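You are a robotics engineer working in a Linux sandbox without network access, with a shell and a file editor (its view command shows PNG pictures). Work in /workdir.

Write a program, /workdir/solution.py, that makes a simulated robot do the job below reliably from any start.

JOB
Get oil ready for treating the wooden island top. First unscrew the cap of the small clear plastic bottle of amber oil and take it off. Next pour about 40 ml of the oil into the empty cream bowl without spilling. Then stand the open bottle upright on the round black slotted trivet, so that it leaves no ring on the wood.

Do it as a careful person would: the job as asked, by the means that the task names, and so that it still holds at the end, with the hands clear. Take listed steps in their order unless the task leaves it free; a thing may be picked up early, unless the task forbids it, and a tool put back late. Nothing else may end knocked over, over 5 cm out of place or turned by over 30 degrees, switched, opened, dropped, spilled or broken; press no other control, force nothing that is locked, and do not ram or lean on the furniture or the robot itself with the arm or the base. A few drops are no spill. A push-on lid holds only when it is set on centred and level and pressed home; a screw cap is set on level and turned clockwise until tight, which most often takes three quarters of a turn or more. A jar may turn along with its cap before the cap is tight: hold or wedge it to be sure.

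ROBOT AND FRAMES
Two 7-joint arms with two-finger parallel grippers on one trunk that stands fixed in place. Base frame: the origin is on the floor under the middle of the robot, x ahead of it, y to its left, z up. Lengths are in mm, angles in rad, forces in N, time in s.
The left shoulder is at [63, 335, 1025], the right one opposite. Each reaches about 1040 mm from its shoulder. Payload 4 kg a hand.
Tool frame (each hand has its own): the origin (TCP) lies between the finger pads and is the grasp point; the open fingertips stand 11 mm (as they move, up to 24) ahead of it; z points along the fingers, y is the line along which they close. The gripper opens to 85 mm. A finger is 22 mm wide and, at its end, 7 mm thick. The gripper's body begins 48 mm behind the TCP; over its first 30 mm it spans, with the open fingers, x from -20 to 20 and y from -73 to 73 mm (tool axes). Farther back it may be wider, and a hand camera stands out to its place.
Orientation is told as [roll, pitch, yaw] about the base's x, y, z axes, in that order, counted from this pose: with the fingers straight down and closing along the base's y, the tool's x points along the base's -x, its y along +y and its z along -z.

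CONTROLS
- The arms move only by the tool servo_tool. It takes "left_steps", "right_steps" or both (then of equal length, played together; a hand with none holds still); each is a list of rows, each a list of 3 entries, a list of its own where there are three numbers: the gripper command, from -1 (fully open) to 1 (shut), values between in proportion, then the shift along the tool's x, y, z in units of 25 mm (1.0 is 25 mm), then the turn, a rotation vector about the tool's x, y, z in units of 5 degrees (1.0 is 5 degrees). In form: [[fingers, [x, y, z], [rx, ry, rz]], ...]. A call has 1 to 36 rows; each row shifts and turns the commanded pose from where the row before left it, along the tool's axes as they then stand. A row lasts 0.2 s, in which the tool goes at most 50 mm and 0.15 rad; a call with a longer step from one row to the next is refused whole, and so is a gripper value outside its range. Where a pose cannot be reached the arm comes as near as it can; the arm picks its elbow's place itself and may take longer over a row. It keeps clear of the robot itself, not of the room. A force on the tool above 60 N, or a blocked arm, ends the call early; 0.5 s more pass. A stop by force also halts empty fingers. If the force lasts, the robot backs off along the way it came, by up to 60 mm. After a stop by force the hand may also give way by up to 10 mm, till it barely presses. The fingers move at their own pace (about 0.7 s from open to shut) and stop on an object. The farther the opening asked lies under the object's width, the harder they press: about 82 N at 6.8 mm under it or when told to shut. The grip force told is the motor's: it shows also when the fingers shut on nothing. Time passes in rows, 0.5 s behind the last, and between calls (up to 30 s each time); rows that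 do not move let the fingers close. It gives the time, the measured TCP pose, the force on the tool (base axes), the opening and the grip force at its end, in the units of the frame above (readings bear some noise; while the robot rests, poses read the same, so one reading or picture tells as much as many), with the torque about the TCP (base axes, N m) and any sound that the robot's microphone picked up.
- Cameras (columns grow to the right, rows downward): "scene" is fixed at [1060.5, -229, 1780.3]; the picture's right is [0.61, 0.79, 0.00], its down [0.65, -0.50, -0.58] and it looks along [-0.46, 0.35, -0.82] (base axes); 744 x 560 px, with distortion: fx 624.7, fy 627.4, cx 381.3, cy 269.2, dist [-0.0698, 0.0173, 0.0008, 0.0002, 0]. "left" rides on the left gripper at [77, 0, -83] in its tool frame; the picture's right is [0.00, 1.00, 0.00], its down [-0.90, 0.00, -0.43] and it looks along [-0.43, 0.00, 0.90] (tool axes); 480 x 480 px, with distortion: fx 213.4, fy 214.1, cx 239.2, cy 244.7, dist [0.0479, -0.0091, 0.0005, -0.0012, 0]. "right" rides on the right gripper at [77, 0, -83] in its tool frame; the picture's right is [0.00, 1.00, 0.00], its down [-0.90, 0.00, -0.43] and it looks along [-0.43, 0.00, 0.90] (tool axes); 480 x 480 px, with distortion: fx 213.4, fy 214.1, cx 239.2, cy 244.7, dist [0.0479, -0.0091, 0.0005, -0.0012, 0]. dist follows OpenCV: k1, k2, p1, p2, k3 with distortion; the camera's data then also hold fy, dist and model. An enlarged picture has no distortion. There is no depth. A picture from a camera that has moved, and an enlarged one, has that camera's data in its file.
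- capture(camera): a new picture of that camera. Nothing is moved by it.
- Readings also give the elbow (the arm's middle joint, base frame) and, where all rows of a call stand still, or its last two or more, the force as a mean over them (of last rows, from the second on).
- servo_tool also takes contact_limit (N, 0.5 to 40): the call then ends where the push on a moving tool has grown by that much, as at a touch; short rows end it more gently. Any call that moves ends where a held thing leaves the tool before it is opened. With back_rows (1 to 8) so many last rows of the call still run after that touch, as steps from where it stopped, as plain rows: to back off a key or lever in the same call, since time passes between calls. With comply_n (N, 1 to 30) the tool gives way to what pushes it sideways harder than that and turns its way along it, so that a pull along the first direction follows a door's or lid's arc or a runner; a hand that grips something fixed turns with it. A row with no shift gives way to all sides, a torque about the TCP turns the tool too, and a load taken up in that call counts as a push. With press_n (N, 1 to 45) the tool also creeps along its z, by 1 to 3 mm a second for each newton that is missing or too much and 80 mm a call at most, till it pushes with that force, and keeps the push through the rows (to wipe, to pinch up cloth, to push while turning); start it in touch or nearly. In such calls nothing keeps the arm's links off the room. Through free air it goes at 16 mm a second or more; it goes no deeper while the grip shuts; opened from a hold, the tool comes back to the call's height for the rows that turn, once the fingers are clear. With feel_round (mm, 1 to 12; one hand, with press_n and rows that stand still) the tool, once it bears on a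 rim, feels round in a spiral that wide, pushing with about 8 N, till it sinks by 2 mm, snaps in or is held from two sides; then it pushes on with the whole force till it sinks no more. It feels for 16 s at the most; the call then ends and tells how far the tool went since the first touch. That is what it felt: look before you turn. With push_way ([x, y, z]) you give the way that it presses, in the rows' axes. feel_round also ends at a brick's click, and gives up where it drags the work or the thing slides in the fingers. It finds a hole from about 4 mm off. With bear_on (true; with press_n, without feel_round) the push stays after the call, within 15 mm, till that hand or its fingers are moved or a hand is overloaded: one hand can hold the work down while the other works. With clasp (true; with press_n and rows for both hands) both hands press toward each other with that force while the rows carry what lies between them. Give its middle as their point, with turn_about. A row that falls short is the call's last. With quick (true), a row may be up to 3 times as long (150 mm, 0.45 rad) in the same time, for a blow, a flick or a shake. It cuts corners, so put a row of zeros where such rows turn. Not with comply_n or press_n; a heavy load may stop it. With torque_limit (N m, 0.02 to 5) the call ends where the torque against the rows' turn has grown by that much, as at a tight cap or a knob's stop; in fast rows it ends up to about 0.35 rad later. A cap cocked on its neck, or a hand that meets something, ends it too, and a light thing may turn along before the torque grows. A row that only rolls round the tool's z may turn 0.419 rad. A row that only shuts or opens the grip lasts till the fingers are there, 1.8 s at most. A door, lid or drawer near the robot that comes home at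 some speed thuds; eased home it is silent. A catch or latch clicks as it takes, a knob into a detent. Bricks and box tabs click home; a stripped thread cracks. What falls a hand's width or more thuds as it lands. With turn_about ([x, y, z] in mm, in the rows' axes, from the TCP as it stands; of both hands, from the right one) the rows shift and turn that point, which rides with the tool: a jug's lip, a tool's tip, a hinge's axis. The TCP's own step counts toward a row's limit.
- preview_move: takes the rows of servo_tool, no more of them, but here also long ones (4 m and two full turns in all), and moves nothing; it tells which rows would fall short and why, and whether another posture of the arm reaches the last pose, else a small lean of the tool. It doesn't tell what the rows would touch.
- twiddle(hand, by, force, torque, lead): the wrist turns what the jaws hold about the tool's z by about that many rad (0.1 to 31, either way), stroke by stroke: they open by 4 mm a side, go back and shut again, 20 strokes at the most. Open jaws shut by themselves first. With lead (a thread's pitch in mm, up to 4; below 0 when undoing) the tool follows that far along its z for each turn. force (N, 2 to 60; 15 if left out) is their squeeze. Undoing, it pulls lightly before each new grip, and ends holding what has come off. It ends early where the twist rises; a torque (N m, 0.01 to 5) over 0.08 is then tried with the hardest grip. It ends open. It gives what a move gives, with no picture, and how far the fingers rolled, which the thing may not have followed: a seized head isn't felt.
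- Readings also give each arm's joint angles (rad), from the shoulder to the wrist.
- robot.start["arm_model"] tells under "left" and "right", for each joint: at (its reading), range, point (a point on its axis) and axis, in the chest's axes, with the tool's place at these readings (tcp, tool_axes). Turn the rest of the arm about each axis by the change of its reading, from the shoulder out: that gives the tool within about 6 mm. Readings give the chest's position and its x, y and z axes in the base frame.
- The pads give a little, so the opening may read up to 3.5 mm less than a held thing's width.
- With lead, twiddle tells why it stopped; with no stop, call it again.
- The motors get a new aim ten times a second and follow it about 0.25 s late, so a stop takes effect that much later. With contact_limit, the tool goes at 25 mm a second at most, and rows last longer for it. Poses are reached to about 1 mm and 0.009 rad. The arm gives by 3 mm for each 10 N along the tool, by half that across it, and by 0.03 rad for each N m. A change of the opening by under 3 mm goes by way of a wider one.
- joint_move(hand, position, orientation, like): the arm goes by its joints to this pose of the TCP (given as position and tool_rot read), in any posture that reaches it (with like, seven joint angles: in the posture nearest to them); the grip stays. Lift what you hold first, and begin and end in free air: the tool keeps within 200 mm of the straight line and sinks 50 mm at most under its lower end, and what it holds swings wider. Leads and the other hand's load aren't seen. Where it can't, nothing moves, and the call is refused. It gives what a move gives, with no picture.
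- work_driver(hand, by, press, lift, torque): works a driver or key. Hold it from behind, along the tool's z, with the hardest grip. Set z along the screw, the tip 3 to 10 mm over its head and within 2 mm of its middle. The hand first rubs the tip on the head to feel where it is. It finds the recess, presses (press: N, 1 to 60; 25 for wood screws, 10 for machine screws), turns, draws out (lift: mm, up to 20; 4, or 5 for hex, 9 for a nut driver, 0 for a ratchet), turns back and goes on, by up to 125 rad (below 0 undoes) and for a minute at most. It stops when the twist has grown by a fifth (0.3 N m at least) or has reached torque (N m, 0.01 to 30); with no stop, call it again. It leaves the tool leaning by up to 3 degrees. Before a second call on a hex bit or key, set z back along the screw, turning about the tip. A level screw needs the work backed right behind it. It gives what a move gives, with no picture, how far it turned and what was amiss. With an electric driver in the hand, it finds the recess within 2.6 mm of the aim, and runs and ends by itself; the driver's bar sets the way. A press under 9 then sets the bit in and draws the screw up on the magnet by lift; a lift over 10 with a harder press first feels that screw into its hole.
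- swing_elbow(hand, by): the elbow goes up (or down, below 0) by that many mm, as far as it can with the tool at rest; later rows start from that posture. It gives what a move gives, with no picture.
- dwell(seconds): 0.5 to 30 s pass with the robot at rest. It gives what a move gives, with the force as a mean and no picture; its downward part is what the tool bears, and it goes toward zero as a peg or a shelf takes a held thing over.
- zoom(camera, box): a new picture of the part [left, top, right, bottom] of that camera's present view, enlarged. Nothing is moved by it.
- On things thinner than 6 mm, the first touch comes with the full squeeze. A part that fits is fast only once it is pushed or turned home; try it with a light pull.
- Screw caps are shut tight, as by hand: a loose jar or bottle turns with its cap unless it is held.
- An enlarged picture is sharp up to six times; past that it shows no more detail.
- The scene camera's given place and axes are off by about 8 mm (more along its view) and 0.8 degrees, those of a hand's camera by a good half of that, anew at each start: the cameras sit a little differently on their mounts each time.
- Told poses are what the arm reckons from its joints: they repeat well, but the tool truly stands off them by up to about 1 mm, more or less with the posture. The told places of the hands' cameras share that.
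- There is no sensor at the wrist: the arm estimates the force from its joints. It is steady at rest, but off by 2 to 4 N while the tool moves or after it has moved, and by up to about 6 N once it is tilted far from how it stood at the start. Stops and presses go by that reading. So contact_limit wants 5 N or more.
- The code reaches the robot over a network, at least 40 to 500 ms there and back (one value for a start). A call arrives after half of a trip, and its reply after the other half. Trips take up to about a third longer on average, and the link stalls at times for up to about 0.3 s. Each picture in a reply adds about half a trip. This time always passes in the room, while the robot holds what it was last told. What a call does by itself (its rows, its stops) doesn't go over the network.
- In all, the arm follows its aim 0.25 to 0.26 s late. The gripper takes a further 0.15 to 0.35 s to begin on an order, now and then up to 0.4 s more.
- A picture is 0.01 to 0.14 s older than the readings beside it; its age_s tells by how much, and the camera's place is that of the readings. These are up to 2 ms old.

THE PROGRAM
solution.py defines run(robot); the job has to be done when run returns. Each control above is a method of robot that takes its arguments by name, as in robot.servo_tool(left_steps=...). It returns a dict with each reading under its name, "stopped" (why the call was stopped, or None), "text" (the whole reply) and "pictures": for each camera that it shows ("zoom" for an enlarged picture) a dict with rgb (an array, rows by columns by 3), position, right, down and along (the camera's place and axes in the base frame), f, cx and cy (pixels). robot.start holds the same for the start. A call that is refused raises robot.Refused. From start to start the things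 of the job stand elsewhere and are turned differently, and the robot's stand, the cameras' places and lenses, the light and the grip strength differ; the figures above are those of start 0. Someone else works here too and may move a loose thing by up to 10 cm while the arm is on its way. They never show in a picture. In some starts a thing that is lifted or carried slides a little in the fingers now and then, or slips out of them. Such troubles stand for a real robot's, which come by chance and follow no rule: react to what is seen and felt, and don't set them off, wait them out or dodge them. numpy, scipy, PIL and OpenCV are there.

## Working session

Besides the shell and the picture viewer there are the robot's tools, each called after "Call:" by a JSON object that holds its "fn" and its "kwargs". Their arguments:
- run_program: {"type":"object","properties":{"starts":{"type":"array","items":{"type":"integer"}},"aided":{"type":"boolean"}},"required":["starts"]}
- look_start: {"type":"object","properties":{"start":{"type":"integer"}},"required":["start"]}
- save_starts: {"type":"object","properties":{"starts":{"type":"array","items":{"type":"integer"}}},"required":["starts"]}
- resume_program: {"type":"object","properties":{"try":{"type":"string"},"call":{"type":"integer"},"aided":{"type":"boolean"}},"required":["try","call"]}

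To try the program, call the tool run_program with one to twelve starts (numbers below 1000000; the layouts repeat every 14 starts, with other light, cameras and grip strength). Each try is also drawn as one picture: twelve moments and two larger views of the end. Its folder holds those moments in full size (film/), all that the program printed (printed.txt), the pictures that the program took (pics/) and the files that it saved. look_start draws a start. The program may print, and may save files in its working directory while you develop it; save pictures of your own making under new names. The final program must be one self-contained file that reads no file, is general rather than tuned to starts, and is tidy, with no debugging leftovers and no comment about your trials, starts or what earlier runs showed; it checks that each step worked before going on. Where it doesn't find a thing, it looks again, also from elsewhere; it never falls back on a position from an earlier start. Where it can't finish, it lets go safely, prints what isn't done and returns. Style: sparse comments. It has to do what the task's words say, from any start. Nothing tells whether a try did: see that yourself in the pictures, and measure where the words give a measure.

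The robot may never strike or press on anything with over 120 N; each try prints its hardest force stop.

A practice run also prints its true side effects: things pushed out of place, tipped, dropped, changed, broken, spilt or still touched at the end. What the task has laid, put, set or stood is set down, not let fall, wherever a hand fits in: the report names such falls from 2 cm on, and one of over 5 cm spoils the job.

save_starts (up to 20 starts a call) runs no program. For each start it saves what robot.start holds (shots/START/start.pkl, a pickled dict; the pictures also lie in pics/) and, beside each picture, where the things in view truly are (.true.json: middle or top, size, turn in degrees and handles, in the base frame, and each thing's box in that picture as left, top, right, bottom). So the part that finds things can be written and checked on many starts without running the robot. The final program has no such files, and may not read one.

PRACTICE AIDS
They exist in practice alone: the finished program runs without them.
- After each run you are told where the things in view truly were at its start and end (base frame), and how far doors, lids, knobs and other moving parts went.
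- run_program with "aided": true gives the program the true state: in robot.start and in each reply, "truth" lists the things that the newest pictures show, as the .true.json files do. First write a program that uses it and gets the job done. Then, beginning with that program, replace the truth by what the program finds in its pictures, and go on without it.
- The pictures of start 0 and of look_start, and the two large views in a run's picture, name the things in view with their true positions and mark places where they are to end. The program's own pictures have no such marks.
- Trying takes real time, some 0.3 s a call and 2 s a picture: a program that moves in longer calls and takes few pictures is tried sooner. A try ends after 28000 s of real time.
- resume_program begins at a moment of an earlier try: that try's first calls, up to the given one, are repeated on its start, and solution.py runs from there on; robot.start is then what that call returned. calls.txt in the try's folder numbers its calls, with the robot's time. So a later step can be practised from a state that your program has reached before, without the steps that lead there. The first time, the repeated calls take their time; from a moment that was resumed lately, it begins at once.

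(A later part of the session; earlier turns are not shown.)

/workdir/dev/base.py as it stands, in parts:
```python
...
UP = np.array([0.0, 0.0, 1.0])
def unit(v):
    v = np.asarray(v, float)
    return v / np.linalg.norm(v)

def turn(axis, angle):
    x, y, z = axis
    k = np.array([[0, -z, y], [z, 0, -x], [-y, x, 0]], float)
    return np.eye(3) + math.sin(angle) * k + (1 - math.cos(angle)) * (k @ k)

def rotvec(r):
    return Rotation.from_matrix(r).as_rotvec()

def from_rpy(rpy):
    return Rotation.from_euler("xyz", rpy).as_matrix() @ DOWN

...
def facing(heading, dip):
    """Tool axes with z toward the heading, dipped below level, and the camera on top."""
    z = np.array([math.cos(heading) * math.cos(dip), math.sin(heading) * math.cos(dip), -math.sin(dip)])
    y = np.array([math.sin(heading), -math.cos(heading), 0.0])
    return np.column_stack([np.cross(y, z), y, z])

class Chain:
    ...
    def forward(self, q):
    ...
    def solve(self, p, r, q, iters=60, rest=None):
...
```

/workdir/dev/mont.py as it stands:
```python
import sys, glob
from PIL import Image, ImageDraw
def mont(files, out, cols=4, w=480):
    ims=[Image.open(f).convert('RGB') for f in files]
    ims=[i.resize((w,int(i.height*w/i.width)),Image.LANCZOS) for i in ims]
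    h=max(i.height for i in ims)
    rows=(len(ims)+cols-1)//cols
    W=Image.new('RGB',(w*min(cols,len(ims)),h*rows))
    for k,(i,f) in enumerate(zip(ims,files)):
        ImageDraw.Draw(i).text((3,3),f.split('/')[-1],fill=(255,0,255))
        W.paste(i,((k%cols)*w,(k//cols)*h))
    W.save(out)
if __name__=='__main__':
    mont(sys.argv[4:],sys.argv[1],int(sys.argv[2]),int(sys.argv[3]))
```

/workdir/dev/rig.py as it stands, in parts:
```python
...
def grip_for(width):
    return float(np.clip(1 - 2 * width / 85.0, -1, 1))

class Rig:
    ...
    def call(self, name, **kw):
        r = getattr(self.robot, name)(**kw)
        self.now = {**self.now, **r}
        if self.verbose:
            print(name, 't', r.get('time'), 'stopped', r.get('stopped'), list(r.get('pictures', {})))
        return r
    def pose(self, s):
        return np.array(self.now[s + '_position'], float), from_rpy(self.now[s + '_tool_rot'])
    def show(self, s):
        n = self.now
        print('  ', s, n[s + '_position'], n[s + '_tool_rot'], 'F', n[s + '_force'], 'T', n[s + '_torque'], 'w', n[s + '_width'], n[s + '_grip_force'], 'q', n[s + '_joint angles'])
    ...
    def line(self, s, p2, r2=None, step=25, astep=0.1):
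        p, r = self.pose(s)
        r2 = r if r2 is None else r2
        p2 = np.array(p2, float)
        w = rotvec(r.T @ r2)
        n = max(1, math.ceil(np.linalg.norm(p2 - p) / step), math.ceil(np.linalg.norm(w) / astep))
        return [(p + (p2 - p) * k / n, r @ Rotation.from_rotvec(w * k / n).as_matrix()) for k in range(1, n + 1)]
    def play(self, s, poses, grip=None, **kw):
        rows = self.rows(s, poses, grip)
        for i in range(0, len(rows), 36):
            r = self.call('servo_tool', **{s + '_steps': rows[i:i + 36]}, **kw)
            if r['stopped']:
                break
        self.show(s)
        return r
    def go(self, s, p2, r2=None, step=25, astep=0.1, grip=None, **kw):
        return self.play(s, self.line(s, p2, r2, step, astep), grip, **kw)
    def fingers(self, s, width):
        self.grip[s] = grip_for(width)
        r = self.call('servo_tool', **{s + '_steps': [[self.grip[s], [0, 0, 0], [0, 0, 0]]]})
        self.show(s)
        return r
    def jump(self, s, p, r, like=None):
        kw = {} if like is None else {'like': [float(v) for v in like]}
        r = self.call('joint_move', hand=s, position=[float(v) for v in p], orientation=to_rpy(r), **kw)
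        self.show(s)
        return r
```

Call:
{"fn": "run_program", "kwargs": {"starts": [0], "aided": true}}

```text
start 0: the program ran to its end; ended at 63 s after 20 calls; force stops 0; side effects: block oil is still touched; block oil/cap is still touched; picture: runs/003_start0/film.png
truly, at the start (base frame, mm): block oil bottle middle [705.0, 40.0, 989.0], turned 25.0 degrees; prep bowl middle [792.0, 242.0, 949.0], turned 68.0 degrees; trivet top [817.0, -116.0, 933.0], turned -90.0 degrees; lid middle [705.0, 40.0, 1058.0], turned 25.0 degrees
truly, at the end (base frame, mm): block oil bottle middle [645.0, 43.0, 1068.0], turned 26.0 degrees; prep bowl middle [792.0, 242.0, 949.0], turned 68.0 degrees; trivet top [817.0, -116.0, 933.0], turned -90.0 degrees; lid middle [624.0, 54.0, 1142.0], turned 16.0 degrees; trivet middle [817.0, -116.0, 924.0], turned -90.0 degrees; gadget drawer middle [806.0, 146.0, 769.0], slid to 0.0 (shut 0.0, open 470.0); wooden spoon middle [780.0, -380.0, 923.0], turned 92.0 degrees
truly, parts that move: gadget drawer slides from 0 (shut) to 470 (open) mm: 0 at the start, 0 to 0 on the way, 0 at the end
has an f, cx and cy of its own
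{'position': array([ 654.3,   36.5, 1283.5]), 'right': array([-0.453, -0.891, -0.003]), 'down': array([-0.884,  0.449,  0.131]), 'along': array([-0.116,  0.062, -0.991]), 'f': 644.3, 'cx': 237.3, 'cy': 253.9, 'age_s': 0.04} (480, 480, 3)
servo_tool t 34.0 stopped None []
   left [623.2, 53.4, 1141.2] [0.005, 0.311, 2.681] F [0.9, -1.1, 0.9] T [0.24, -0.15, 0.25] w 45.2 0.0 q [0.564, 0.559, 0.255, 0.848, -0.171, 1.44, 0.093]
capture t None stopped None ['right']
capture t None stopped None ['scene']
twiddle t 62.2 stopped it has come off its thread and is still held []
time: 62.2
left_position: [621.2, 56.1, 1150.5]
left_tool_rot: [0.058, -0.313, -0.644]
left_force: [-0.7, -2.6, -1.2]
left_torque: [0.35, -0.39, 0.19]
left_width: 29.1
left_grip_force: 81.7
left_joint angles: [0.74, 0.583, 0.677, 0.845, -0.431, 1.496, -2.749]
left_elbow: [238.0, 177.0, 1373.8]
right_position: [649.6, 40.5, 1050.6]
right_tool_rot: [1.826, 1.295, -0.801]
right_force: [-1.8, 0.0, -3.6]
right_torque: [0.13, -0.25, -0.54]
right_width: 53.3
right_grip_force: 49.6
right_joint angles: [0.513, 0.77, -0.103, 2.061, -0.059, -1.332, 0.358]
right_elbow: [317.0, -190.9, 1327.1]
chest position: [-0.0, -0.2, 1024.9]
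chest axes: [[1.0, 0.0, 0.0], [0.0, 1.0, 0.0], [0.0, 0.0, 1.0]]
fingers rolled: -6.109
strokes: 3
stopped: it has come off its thread and is still held
['fingers rolled', 'strokes']
capture t None stopped None ['right']
capture t None stopped None ['left']
[{'name': 'block oil bottle', 'centre': [645.0, 42.0, 1068.0], 'size': [54.0, 54.0, 148.0], 'yaw': 26.0, 'tilt': 18, 'foot_top_z': [986.0, 1150.0]}, {'name': 'prep bowl', 'centre': [792.0, 242.0, 949.0], 'size': [150.0, 148.0, 68.0], 'yaw': 68.0, 'tilt': 0, 'foot_top_z': [915.0, 983.0]}, {'name': 'trivet', 'top': [817.0, -116.0, 933.0], 'size': [122.0, 122.0], 'yaw': -90.0}, {'name': 'lid', 'centre': [624.0, 54.0, 1142.0], 'size': [30.0, 30.0, 16.0], 'yaw': 16.0, 'tilt': 18, 'foot_top_z': [1128.0, 1157.0]}, {'name': 'trivet', 'centre': [817.0, -116.0, 924.0], 'size': [180.0, 180.0, 18.0], 'yaw': -90.0, 'tilt': 0, 'foot_top_z': [915.0, 933.0]}, {'name': 'gadget drawer', 'centre': [806.0, 146.0, 769.0], 'handles': [[574.0, 146.0, 795.0]], 'moves': 'slides', 'axis': [-1.0, 0.0, 0.0], 'now': 0.0, 'shut_open': [0.0, 470.0]}, {'name': 'wooden spoon', 'centre': [780.0, -380.0, 923.0], 'size': [299.0, 48.0, 16.0], 'yaw': 92.0, 'tilt': 0, 'foot_top_z': [915.0, 931.0], 'handles': [[782.0, -439.0, 921.0]]}]
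```

```bash
cd /workdir; ls runs/003_start0/pics/*.png | wc -l; python3 dev/mont.py /tmp/a.png 4 480 $(ls runs/003_start0/pics/*.png | tail -n +4)
```

```text
14
```

View /tmp/a.png

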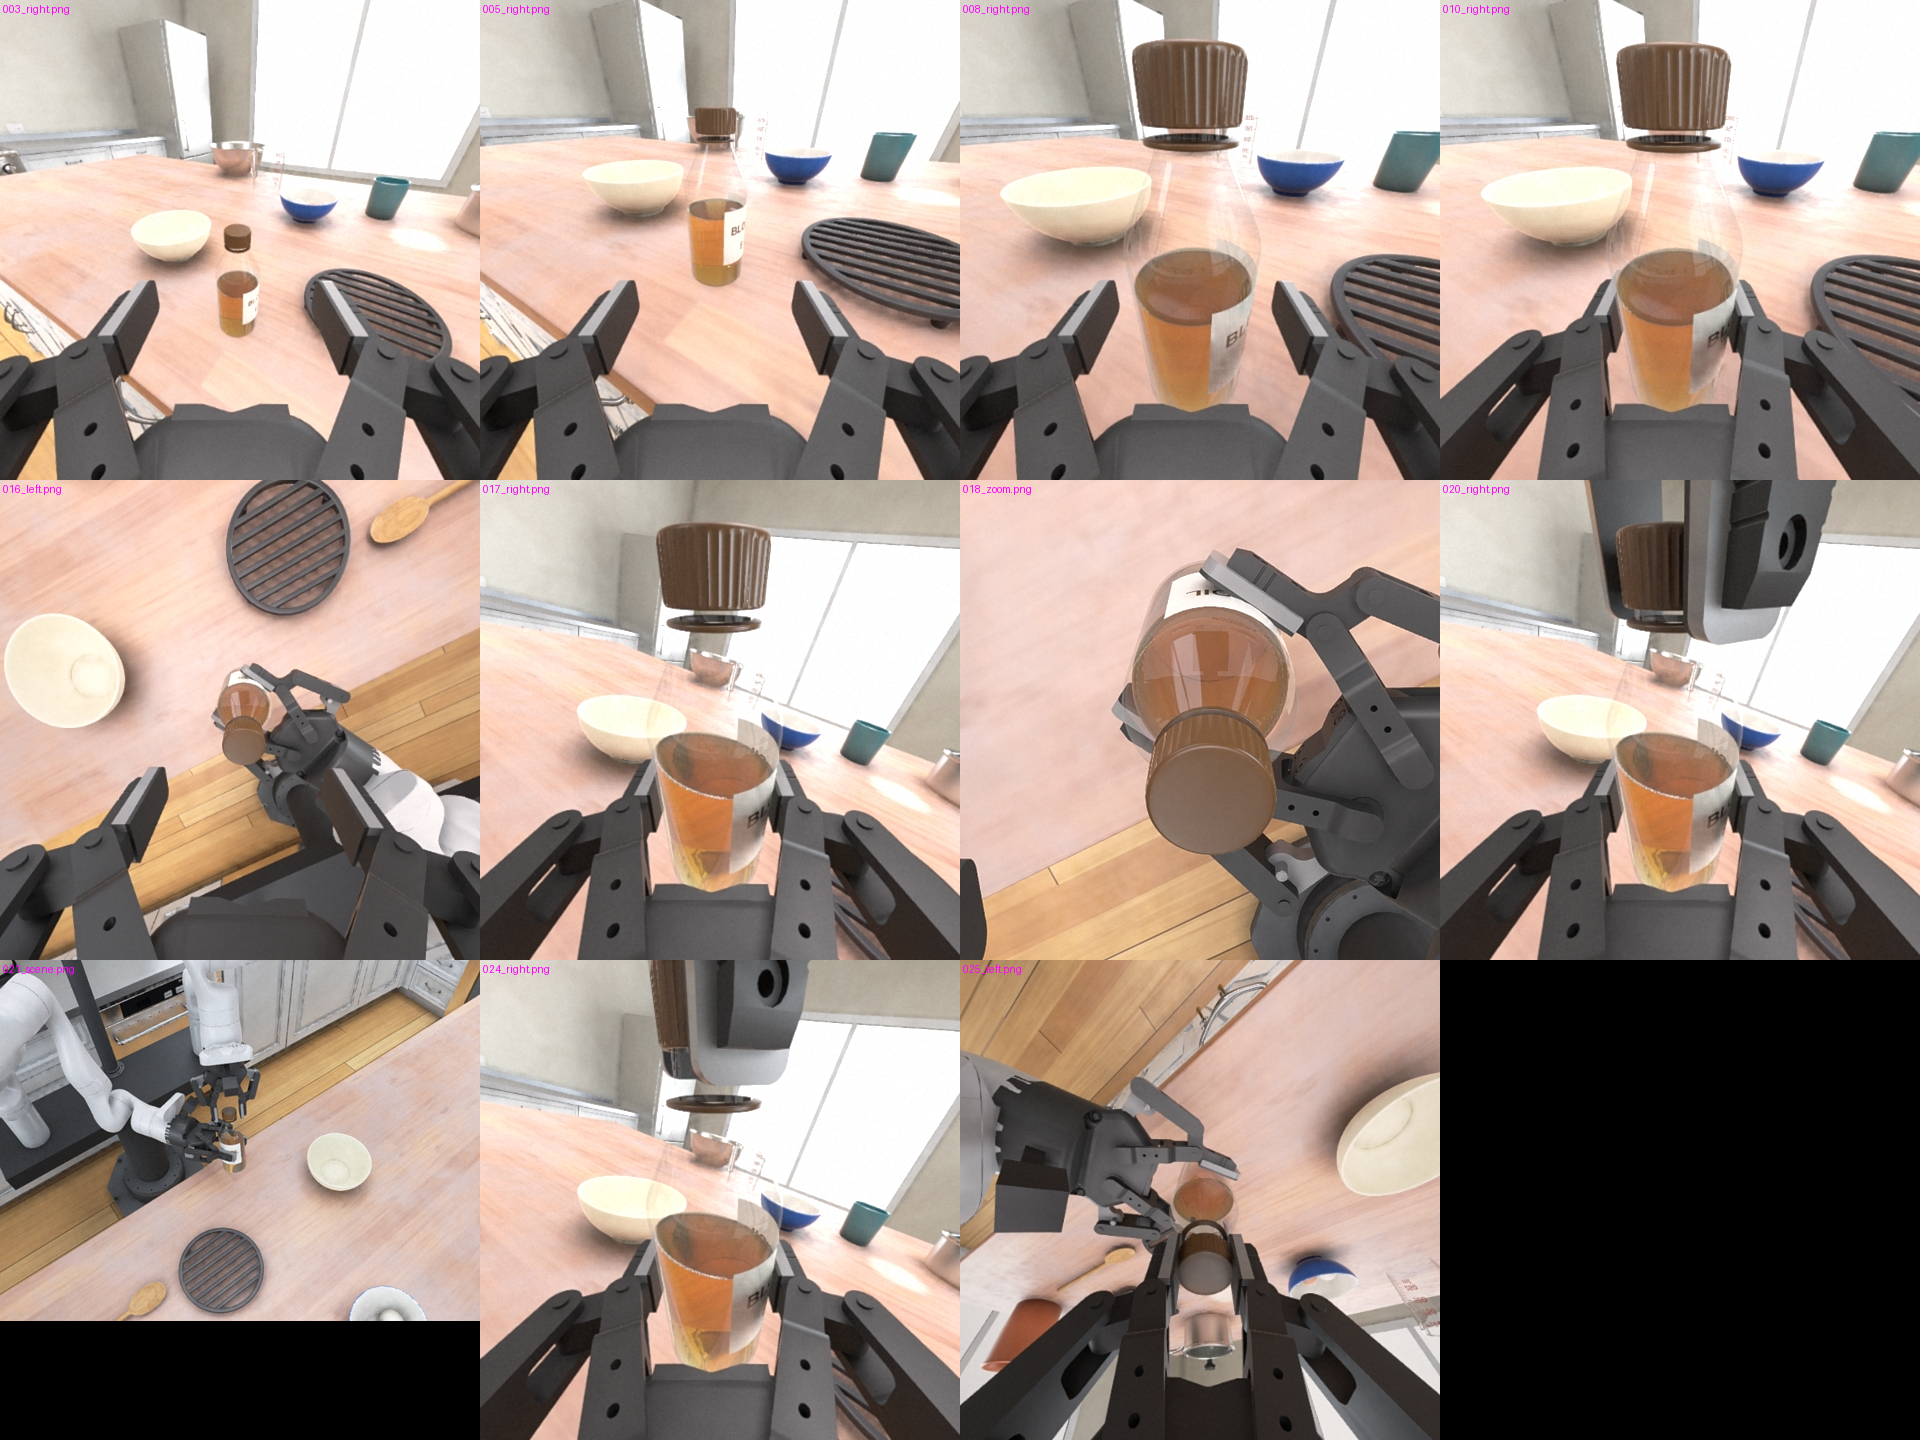

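```bash
cd /workdir/dev && cat ../runs/003_start0/calls.txt | tail -5; cat >> rig.py <<'EOF'

def cam_pose(eye, target, hint):
    """tool pose which puts the hand camera at eye looking at target; hint ~ tool x"""
    along = unit(np.array(target, float) - eye)
    upv = unit(hint - along * (hint @ along))   # = -down
    down = -upv
    right = np.cross(down, along)
    C = np.column_stack([right, down, along])
    Ct = np.column_stack([[0, 1, 0], unit([-0.9027, 0, -0.4303]), unit([-0.4303, 0, 0.9027])])
    R = C @ Ct.T
    return np.array(eye) - R @ np.array([77, 0, -83.]), R
EOF
cat > ../solution.py <<'EOF'
import sys, os
sys.path.insert(0, '/workdir/dev')
from rig import *

def run(robot):
    g = Rig(robot)
    g.grip['right'] = grip_for(47); g.grip['left'] = grip_for(25)
    p, RL = g.pose('left')
    g.go('left', p - 50 * RL[:, 2], step=10)
    b = np.array([705, 40, 970.])
    h = math.atan2(b[1] + 335, b[0] - 63)
    R = facing(h, math.radians(6))
    g.call('capture', camera='left')
    g.call('capture', camera='right')
    RD = facing(0, math.pi / 2)
    g.jump('left', [620, 400, 1150], RD, like=[0, 0.5, 0, 1.0, 0, 1.6, 0])
    g.go('left', [660, 420, 960], RD)
    g.go('left', [660, 420, 925], RD, step=5, contact_limit=6)
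    print(g.now['text'])
    g.fingers('left', 60)
    g.go('left', [660, 420, 1100], RD)
    g.call('capture', camera='left')
    g.go('right', [680, 40, 1030], R, step=15, astep=0.05)
    # side view
    eye = np.array([680 - 140, 40 + 110, 1060.])
    p, RV = cam_pose(eye, [680, 40, 1030.], UP)
    RV = facing(math.atan2(-110, 140), 0)
    p = eye - RV @ np.array([77, 0, -83.]) - 70 * RV[:, 2]
    g.grip['left'] = -1
    g.jump('left', p + 100 * UP, RV, like=[0.5, 0.5, 0, 2.2, 0, -1.0, 0])
    g.go('left', p, RV)
    g.call('capture', camera='left')
    g.call('zoom', camera='left', box=[140, 50, 340, 250])
    g.call('zoom', camera='right', box=[160, 30, 320, 190])
    g.call('capture', camera='right')
    print(g.now['truth'])
EOF
```

```text
16 34.3 s capture
17 34.9 s capture
18 62.2 s twiddle
19 62.5 s capture
20 63.1 s capture
```

Call:
{"fn": "resume_program", "kwargs": {"try": "003_start0", "call": 20, "aided": true}}

```text
start 0: the program crashed; ended at 67 s after 4 calls; force stops 0; side effects: block oil is still touched; block oil/cap is still touched; picture: runs/004_start0/film.png
truly, at the start (base frame, mm): block oil bottle middle [705.0, 40.0, 989.0], turned 25.0 degrees; prep bowl middle [792.0, 242.0, 949.0], turned 68.0 degrees; trivet top [817.0, -116.0, 933.0], turned -90.0 degrees; lid middle [705.0, 40.0, 1058.0], turned 25.0 degrees
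truly, at the end (base frame, mm): block oil bottle middle [645.0, 43.0, 1068.0], turned 26.0 degrees; prep bowl middle [792.0, 242.0, 949.0], turned 68.0 degrees; trivet top [817.0, -116.0, 933.0], turned -90.0 degrees; lid middle [610.0, 61.0, 1190.0], turned 16.0 degrees; trivet middle [817.0, -116.0, 924.0], turned -90.0 degrees; gadget drawer middle [806.0, 146.0, 769.0], slid to 0.0 (shut 0.0, open 470.0); wooden spoon middle [780.0, -380.0, 923.0], turned 92.0 degrees
truly, parts that move: gadget drawer slides from 0 (shut) to 470 (open) mm: 0 at the start, 0 to 0 on the way, 0 at the end
servo_tool t 65.1 stopped None []
   left [606.8, 63.2, 1198.2] [0.058, -0.313, -0.644] F [-0.3, -1.1, 0.8] T [0.34, -0.17, -0.02] w 29.1 35.4 q [0.707, 0.567, 0.675, 0.705, -0.433, 1.639, -2.777]
capture t None stopped None ['left']
capture t None stopped None ['right']
Traceback (most recent call last):
  File "solution.py", line 16, in run
    g.jump('left', [620, 400, 1150], RD, like=[0, 0.5, 0, 1.0, 0, 1.6, 0])
    ~~~~~~^^^^^^^^^^^^^^^^^^^^^^^^^^^^^^^^^^^^^^^^^^^^^^^^^^^^^^^^^^^^^^^^
  File "/workdir/dev/rig.py", line 57, in jump
    r = self.call('joint_move', hand=s, position=[float(v) for v in p], orientation=to_rpy(r), **kw)
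  File "/workdir/dev/rig.py", line 14, in call
    r = getattr(self.robot, name)(**kw)
Refused: it found no way there; nothing moved
```

```bash
cd /workdir/dev && cat >> rig.py <<'EOF'

import pickle
_s0 = pickle.load(open('/workdir/shots/0/start.pkl', 'rb'))
CH = {k: Chain(_s0['arm_model'][k], np.array(_s0['chest position']), _s0['chest axes']) for k in ('left', 'right')}

def natural(side, p, R):
    c = CH[side]
    w = np.array(p) - 309 * R[:, 2] - c.points[1]
    az = math.atan2(w[1], w[0])
    d = min(np.linalg.norm(w), 730)
    a, b = 420.8, 314.3
    q4 = math.pi - math.acos((a * a + b * b - d * d) / (2 * a * b))
    q2 = math.pi / 2 - math.asin(w[2] / np.linalg.norm(w)) - math.acos((a * a + d * d - b * b) / (2 * a * d))
    q6 = math.acos(R[2, 2]) - q2 - q4
    q = np.array([az * c.axes[0][2], q2, 0, q4, 0, q6, 0])
    _, r0, _, ax = c.forward(q)
    x = r0.T @ R[:, 0]
    q[6] = math.atan2(x[1], x[0]) * np.sign(ax[6] @ r0[:, 2])
    return c.solve(np.array(p, float), R, q)

def sweep(g, s, p, R, step=35, astep=0.13, **kw):
    c = CH[s]
    q0 = np.array(g.now[s + '_joint angles'])
    q1 = natural(s, p, R)
    print('sweep', q0, q1)
    fine = [c.forward(q0 + (q1 - q0) * k / 200)[:2] for k in range(201)]
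    out = []; last = fine[0]
    for a, b in zip(fine[:-1], fine[1:]):
        if np.linalg.norm(b[0] - last[0]) > step or np.linalg.norm(rotvec(last[1].T @ b[1])) > astep:
            out.append(a); last = a
    out += [fine[-1], (np.array(p, float), R)]
    print(np.array([o[0] for o in out]).min(0), np.array([o[0] for o in out]).max(0), len(out))
    return g.play(s, out, **kw)
EOF
python3 - <<'EOF'
import re
s=open('/workdir/solution.py').read()
s=s.replace("g.jump('left', [620, 400, 1150], RD, like=[0, 0.5, 0, 1.0, 0, 1.6, 0])","sweep(g,'left', [620, 400, 1130], RD)")
s=s.replace("g.jump('left', p + 100 * UP, RV, like=[0.5, 0.5, 0, 2.2, 0, -1.0, 0])","sweep(g,'left', p + 100 * UP, RV)")
s=s.replace("[680, 40, 1030]","[760, 0, 1030]").replace("eye = np.array([680 - 140, 40 + 110, 1060.])","eye = np.array([760 - 140, 110, 1060.])")
open('/workdir/solution.py','w').write(s)
EOF
```

```text
(no output)
```

Call:
{"fn": "resume_program", "kwargs": {"try": "003_start0", "call": 20, "aided": true}}

```text
start 0: the program ran to its end; ended at 92 s after 16 calls; force stops 0; side effects: prep bowl was pushed out of place; block oil is still touched; picture: runs/005_start0/film.png
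truly, at the start (base frame, mm): block oil bottle middle [705.0, 40.0, 989.0], turned 25.0 degrees; prep bowl middle [792.0, 242.0, 949.0], turned 68.0 degrees; trivet top [817.0, -116.0, 933.0], turned -90.0 degrees; lid middle [705.0, 40.0, 1058.0], turned 25.0 degrees
truly, at the end (base frame, mm): block oil bottle middle [761.0, -1.0, 1047.0], turned 24.0 degrees; prep bowl middle [761.0, 148.0, 949.0], turned 75.0 degrees; trivet top [817.0, -116.0, 933.0], turned -90.0 degrees; trivet middle [817.0, -116.0, 924.0], turned -90.0 degrees; lid middle [660.0, 420.0, 923.0], turned -130.0 degrees; egg middle [1114.0, 41.0, 943.0], turned -132.0 degrees; egg bowl middle [1110.0, 60.0, 949.0], turned 0.0 degrees; egg middle [1114.0, 84.0, 944.0], turned -160.0 degrees; wooden spoon middle [780.0, -380.0, 923.0], turned 92.0 degrees
truly, parts that move: gadget drawer slides from 0 (shut) to 470 (open) mm: 0 at the start, 0 to 0 on the way, 0 at the end
.7] [0.002, 0.002, 3.14] F [-0.6, -0.2, -0.3] T [0.03, -0.14, 0.03] w 60.1 0.0 q [-0.047, 0.798, 0.241, 1.011, -0.178, 1.351, 0.258]
servo_tool t 79.9 stopped None []
   left [658.8, 419.1, 1099.3] [-0.005, 0.006, 3.14] F [-0.8, -0.8, -1.4] T [0.07, -0.27, -0.16] w 60.1 0.0 q [-0.091, 0.803, 0.239, 0.475, -0.176, 1.869, 0.208]
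capture t None stopped None ['left']
servo_tool t 82.8 stopped None []
   right [760.3, -0.4, 1029.1] [-0.026, 1.466, -2.642] F [-0.2, -3.1, -4.0] T [0.24, -0.29, -0.01] w 53.3 49.1 q [0.269, 0.791, -0.169, 1.777, 0.159, -0.874, 0.03]
sweep [-0.091  0.803  0.239  0.473 -0.176  1.869  0.206] [ 0.053  0.569 -0.073  2.238  0.581 -1.267 -0.148]
[630.195 101.96  994.28 ] [ 827.558  455.819 1083.016] 21
servo_tool t 88.1 stopped None []
   left [629.8, 102.0, 1083.9] [-0.875, 1.571, 1.599] F [0.7, 1.2, -1.3] T [-0.06, -0.01, -0.2] w 84.8 0.0 q [-0.393, 0.695, -0.696, 2.222, 0.513, -1.063, 0.206]
servo_tool t 89.9 stopped None []
   left [630.3, 101.3, 982.4] [-1.662, 1.571, 0.812] F [1.8, 1.5, 1.1] T [0.01, 0.15, -0.26] w 84.8 0.0 q [-0.312, 0.99, -0.581, 2.231, 0.581, -1.29, 0.393]
capture t None stopped None ['left']
zoom t None stopped None ['zoom']
zoom t None stopped None ['zoom']
capture t None stopped None ['right']
[{'name': 'block oil bottle', 'centre': [761.0, -1.0, 1047.0], 'size': [54.0, 54.0, 148.0], 'yaw': 24.0, 'tilt': 0, 'foot_top_z': [973.0, 1122.0]}, {'name': 'prep bowl', 'centre': [761.0, 148.0, 949.0], 'size': [150.0, 148.0, 68.0], 'yaw': 75.0, 'tilt': 0, 'foot_top_z': [915.0, 983.0]}, {'name': 'trivet', 'top': [817.0, -116.0, 933.0], 'size': [122.0, 122.0], 'yaw': -90.0}, {'name': 'trivet', 'centre': [817.0, -116.0, 924.0], 'size': [180.0, 180.0, 18.0], 'yaw': -90.0, 'tilt': 0, 'foot_top_z': [915.0, 933.0]}, {'name': 'lid', 'centre': [660.0, 420.0, 923.0], 'size': [30.0, 30.0, 16.0], 'yaw': -130.0, 'tilt': 0, 'foot_top_z': [915.0, 931.0]}, {'name': 'egg', 'centre': [1114.0, 41.0, 943.0], 'size': [43.0, 43.0, 57.0], 'yaw': -132.0, 'tilt': 100, 'foot_top_z': [913.0, 973.0]}, {'name': 'egg bowl', 'centre': [1110.0, 60.0, 949.0], 'size': [150.0, 148.0, 68.0],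 'yaw': 0.0, 'tilt': 0, 'foot_top_z': [915.0, 983.0]}, {'name': 'egg', 'centre': [1114.0, 84.0, 944.0], 'size': [43.0, 43.0, 57.0], 'yaw': -160.0, 'tilt': 100, 'foot_top_z': [916.0, 971.0]}, {'name': 'wooden spoon', 'centre': [780.0, -380.0, 923.0], 'size': [299.0, 48.0, 16.0], 'yaw': 92.0, 'tilt': 0, 'foot_top_z': [915.0, 931.0], 'handles': [[782.0, -439.0, 921.0]]}]
```

```bash
cd /workdir; ls runs/005_start0/pics/*.png; python3 dev/mont.py /tmp/a.png 3 600 $(ls runs/005_start0/pics/*.png | tail -n 6); head -c 2500 runs/005_start0/printed.txt
```

```text
runs/005_start0/pics/027_left.png
runs/005_start0/pics/029_left.png
runs/005_start0/pics/030_right.png
runs/005_start0/pics/038_left.png
runs/005_start0/pics/044_left.png
runs/005_start0/pics/045_zoom.png
runs/005_start0/pics/046_zoom.png
runs/005_start0/pics/047_right.png
servo_tool t 65.3 stopped None []
   left [606.8, 62.8, 1197.5] [0.058, -0.312, -0.644] F [0.1, -0.7, -0.4] T [0.09, -0.09, 0.03] w 29.1 35.9 q [0.709, 0.567, 0.675, 0.707, -0.433, 1.637, -2.777]
capture t None stopped None ['left']
capture t None stopped None ['right']
sweep [ 0.709  0.567  0.675  0.707 -0.433  1.637 -2.777] [-0.127  0.671  0.001  0.626 -0.001  1.845  0.127]
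[ 612.109   77.941 1129.936] [ 638.084  400.008 1192.047] 21
servo_tool t 71.4 stopped None []
   left [620.8, 400.0, 1130.5] [0.002, -0.005, -3.137] F [-0.6, -2.2, -0.4] T [0.19, -0.19, -0.18] w 29.1 35.4 q [-0.054, 0.679, 0.23, 0.611, -0.152, 1.866, 0.185]
servo_tool t 73.8 stopped None []
   left [660.3, 419.9, 959.8] [0.002, 0.002, 3.14] F [-0.9, -1.2, -0.6] T [0.15, -0.49, 0.1] w 29.1 35.0 q [-0.047, 0.784, 0.246, 0.967, -0.178, 1.407, 0.255]
servo_tool t 76.0 stopped stopped in row 6 (left hand): the force on the tool changed by as much as was asked; the commanded pose now lies on the row's line, as far along as the tool got []
   left [660.7, 420.4, 938.7] [0.002, 0.002, 3.14] F [-0.2, 0.0, 1.6] T [-0.01, -0.05, -0.06] w 29.1 35.7 q [-0.047, 0.798, 0.241, 1.011, -0.178, 1.351, 0.258]
time: 76.0
left_position: [660.7, 420.4, 938.7]
left_tool_rot: [0.002, 0.002, 3.14]
left_force: [-0.2, 0.0, 1.6]
left_torque: [-0.01, -0.05, -0.06]
left_width: 29.1
left_grip_force: 35.7
left_joint angles: [-0.047, 0.798, 0.241, 1.011, -0.178, 1.351, 0.258]
left_elbow: [362.2, 350.1, 1318.0]
right_position: [649.8, 40.7, 1050.9]
right_tool_rot: [1.826, 1.295, -0.801]
right_force: [-3.2, -0.6, -3.8]
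right_torque: [0.08, -0.15, -0.49]
right_width: 53.3
right_grip_force: 49.3
right_joint angles: [0.513, 0.77, -0.103, 2.061, -0.059, -1.332, 0.358]
right_elbow: [317.0, -191.0, 1327.0]
left joints allow a turn about the tool's z of: [3.142, -3.665]
chest position: [-0.0, -0.2, 1024.9]
chest axes: [[1.0, 0.0, 0.0], [0.0, 1.0, 0.0], [0.0, 0.0, 1.0]]
stopped in row 6 (left hand): the force on the tool changed by as much as was asked; the commanded pose now lies on the row's line, as far along as the tool got
servo_tool t 77.6 stopped None []
   left [660.7, 420.4, 938.7] [0.002, 0.002, 3.14] F [-0.6, -0.2, -0.3] T [0.03, -0.14, 0.03] w 60.1 0.0 q [-0.047, 0.798, 0.241, 1.011, -0.178, 1.351, 0.258]
servo_tool t 79.9 stopped None []
   left [658.8, 419.1, 1099.3] [-0.005, 0.006, 3.14] F [-0.8, -0.8, -1.4] T [0.07, -0.27, -0.16] w 60.1 0.0 q [-0.091, 0.803, 0.239, 0.475, -0.176, 1.869, 0.208]
capture t None st
```

View /tmp/a.png

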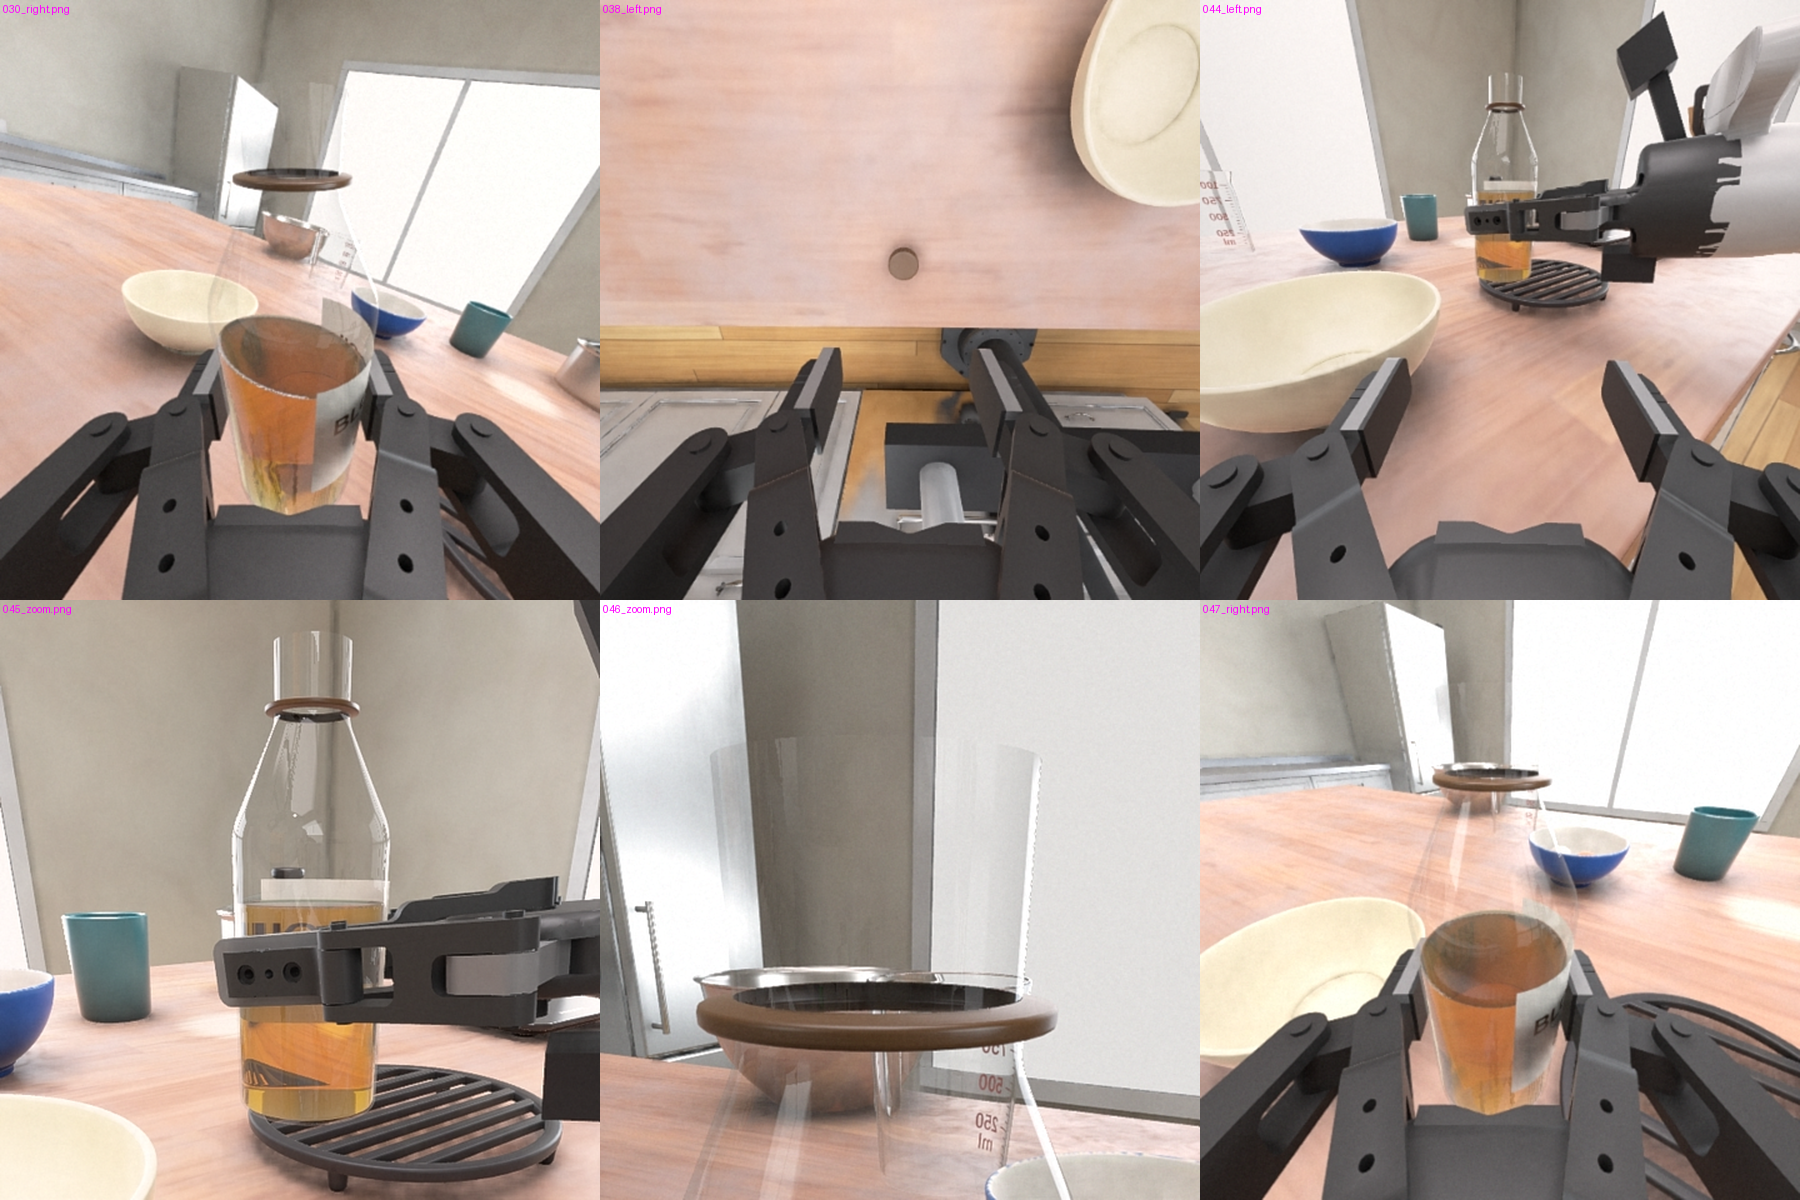

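```bash
cd /workdir/dev
cat > cam.py <<'EOF'
import json, cv2, numpy as np
from PIL import Image
def load(path):
    d = json.load(open(path.replace('.png', '.json')))
    d['rgb'] = np.array(Image.open(path).convert('RGB'))
    return d
class Cam:
    def __init__(s, d):
        s.rgb = d['rgb']; s.p = np.array(d['position'], float)
        s.R = np.array([d['right'], d['down'], d['along']], float)
        s.K = np.array([[d['f'], 0, d['cx']], [0, d.get('fy', d['f']), d['cy']], [0, 0, 1]], float)
        s.dist = np.array(d.get('dist', [0] * 5), float)
    def proj(s, P):
        c = (np.array(P, float).reshape(-1, 3) - s.p) @ s.R.T
        return cv2.projectPoints(c, np.zeros(3), np.zeros(3), s.K, s.dist)[0].reshape(-1, 2)
    def rays(s, uv):
        n = cv2.undistortPoints(np.array(uv, float).reshape(-1, 1, 2), s.K, s.dist).reshape(-1, 2)
        return np.c_[n, np.ones(len(n))] @ s.R
def rectify(c, o, ex, ey, xr, yr, k, grid=10):
    xs = np.arange(xr[0], xr[1], 1 / k); ys = np.arange(yr[1], yr[0], -1 / k)
    X, Y = np.meshgrid(xs, ys)
    P = np.array(o) + X[..., None] * ex + Y[..., None] * ey
    uv = c.proj(P).reshape(*X.shape, 2).astype(np.float32)
    im = cv2.remap(c.rgb, uv[..., 0], uv[..., 1], cv2.INTER_CUBIC).copy()
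    for x in range(int(np.ceil(xr[0] / grid)) * grid, xr[1], grid):
        u = int((x - xr[0]) * k); ov = im.copy(); cv2.line(ov, (u, 0), (u, im.shape[0]), (0, 255, 0), 1); im = cv2.addWeighted(ov, .3, im, .7, 0); cv2.putText(im, str(x), (u + 1, 10), 0, .35, (255, 0, 255))
    for y in range(int(np.ceil(yr[0] / grid)) * grid, yr[1], grid):
        v = int((yr[1] - y) * k); ov = im.copy(); cv2.line(ov, (0, v), (im.shape[1], v), (0, 255, 0), 1); im = cv2.addWeighted(ov, .3, im, .7, 0); cv2.putText(im, str(y), (1, v - 1), 0, .35, (255, 0, 255))
    return im
EOF
python3 - <<'EOF'
from cam import *
from base import *
c=Cam(load('../runs/005_start0/pics/045_zoom.png'))
o=np.array([761,-1,973.5]); d=o-c.p; d[2]=0; d=unit(d); ex=np.cross(d,UP)
print(c.p)
a=rectify(c,o,ex,UP,(-45,45),(-10,160),6)
c=Cam(load('../runs/005_start0/pics/044_left.png'))
R=from_rpy([-0.026, 1.466, -2.642]); p=np.array([760.3,-0.4,1029.1])
b=rectify(c,p,-R[:,2],R[:,0],(-30,170),(-90,114),5)
Image.fromarray(np.hstack([a,b[:a.shape[0]]])).save('/tmp/a.png')
EOF
```

```text
[ 564.8  152.6 1059.1]
```

View /tmp/a.png

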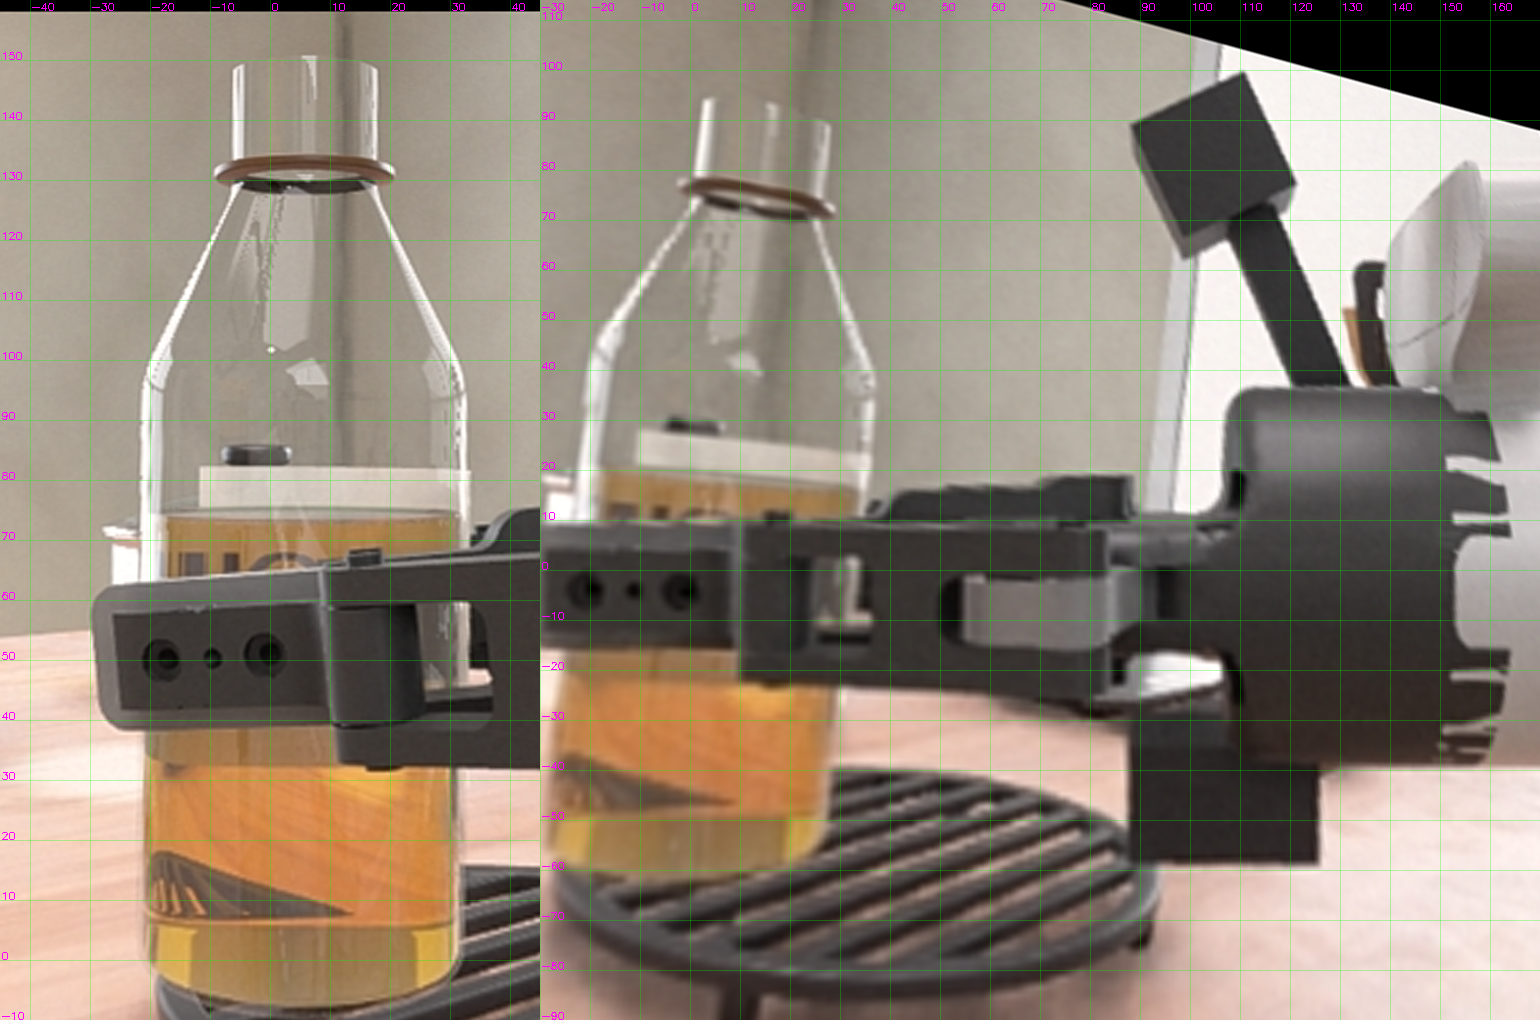

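```bash
cd /workdir/dev
cat >> rig.py <<'EOF'

def swing(g, s, p2, h0, h1, d0, d1, step=35, astep=0.12, **kw):
    p, r = g.pose(s)
    p2 = np.array(p2, float)
    n = max(1, math.ceil(np.linalg.norm(p2 - p) / step), math.ceil(math.hypot(h1 - h0, d1 - d0) / astep))
    return g.play(s, [(p + (p2 - p) * k / n, facing(h0 + (h1 - h0) * k / n, d0 + (d1 - d0) * k / n)) for k in range(1, n + 1)], **kw)
EOF
cat > ../solution.py <<'EOF'
import sys, os
sys.path.insert(0, '/workdir/dev')
from rig import *
D = math.radians

def run(robot):
    g = Rig(robot)
    GH = 70
    b = np.array([705, 40, 915. + GH])
    h = math.atan2(b[1] + 335, b[0] - 63)
    R = facing(h, D(12))
    flat = np.array([math.cos(h), math.sin(h), 0])
    swing(g, 'left', [450, 335, 1190], -math.pi, 0, D(90), D(90))
    swing(g, 'right', [430, -120, 1190], math.pi, h, D(90), D(90))
    swing(g, 'right', b - 130 * flat + 120 * UP, h, h, D(90), D(12))
    g.call('capture', camera='right')
    r = g.go('right', b - 110 * R[:, 2], R)
    g.call('capture', camera='right')
    g.go('right', b, R, step=15)
    r = g.fingers('right', 47)
    g.call('capture', camera='right')
    g.call('zoom', camera='right', box=[140, 220, 340, 420])
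    g.go('right', b + 80 * UP, R, step=10)
    u = np.array([650, 40, 1065.])
    to = unit([63 - u[0], 335 - u[1], 0])
    T = turn(np.cross(UP, to), math.radians(18))
    g.go('right', u, T @ R, step=15, astep=0.05)
    RL = T @ facing(math.atan2(u[1] - 335, u[0] - 63), math.pi / 2)
    ax = T @ UP
    top = u + (151 - GH) * ax
    g.go('left', top + 45 * ax, RL)
    g.call('capture', camera='left')
    g.go('left', top + 9 * ax, RL, step=10, grip=grip_for(45))
    g.call('capture', camera='right')
    r = g.call('twiddle', hand='left', by=-12, force=40, torque=2.0, lead=-3)
    g.show('left')
    g.grip['left'] = grip_for(25)
    p, RL = g.pose('left')
    g.go('left', p - 45 * RL[:, 2], step=10)
    p, RL = g.pose('left')
    hl = math.atan2(RL[1, 0], RL[0, 0])
    print('heading', hl)
    g.go('left', [620, 400, 1130], facing(hl, D(90)))
    g.go('left', [660, 420, 960], facing(hl, D(90)))
    g.go('left', [660, 420, 925], step=5, contact_limit=6)
    g.fingers('left', 60)
    g.go('left', [620, 420, 1130])
    swing(g, 'left', [620, 420, 1130], hl % (2 * math.pi), 0, D(90), D(90), grip=-1)
    bowl = np.array([792, 242, 915.])
    eye = bowl + [-60, 130, 290]
    p, RV = cam_pose(eye, bowl, UP)
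    print(p)
    RV = facing(-0.7, D(40))
    p = eye - RV @ np.array([77, 0, -83.])
    g.go('left', p, RV)
    g.call('capture', camera='left')
    g.go('right', [700, 60, 1065], R, step=15, astep=0.05)
    g.call('capture', camera='right')
EOF
```

```text
(no output)
```

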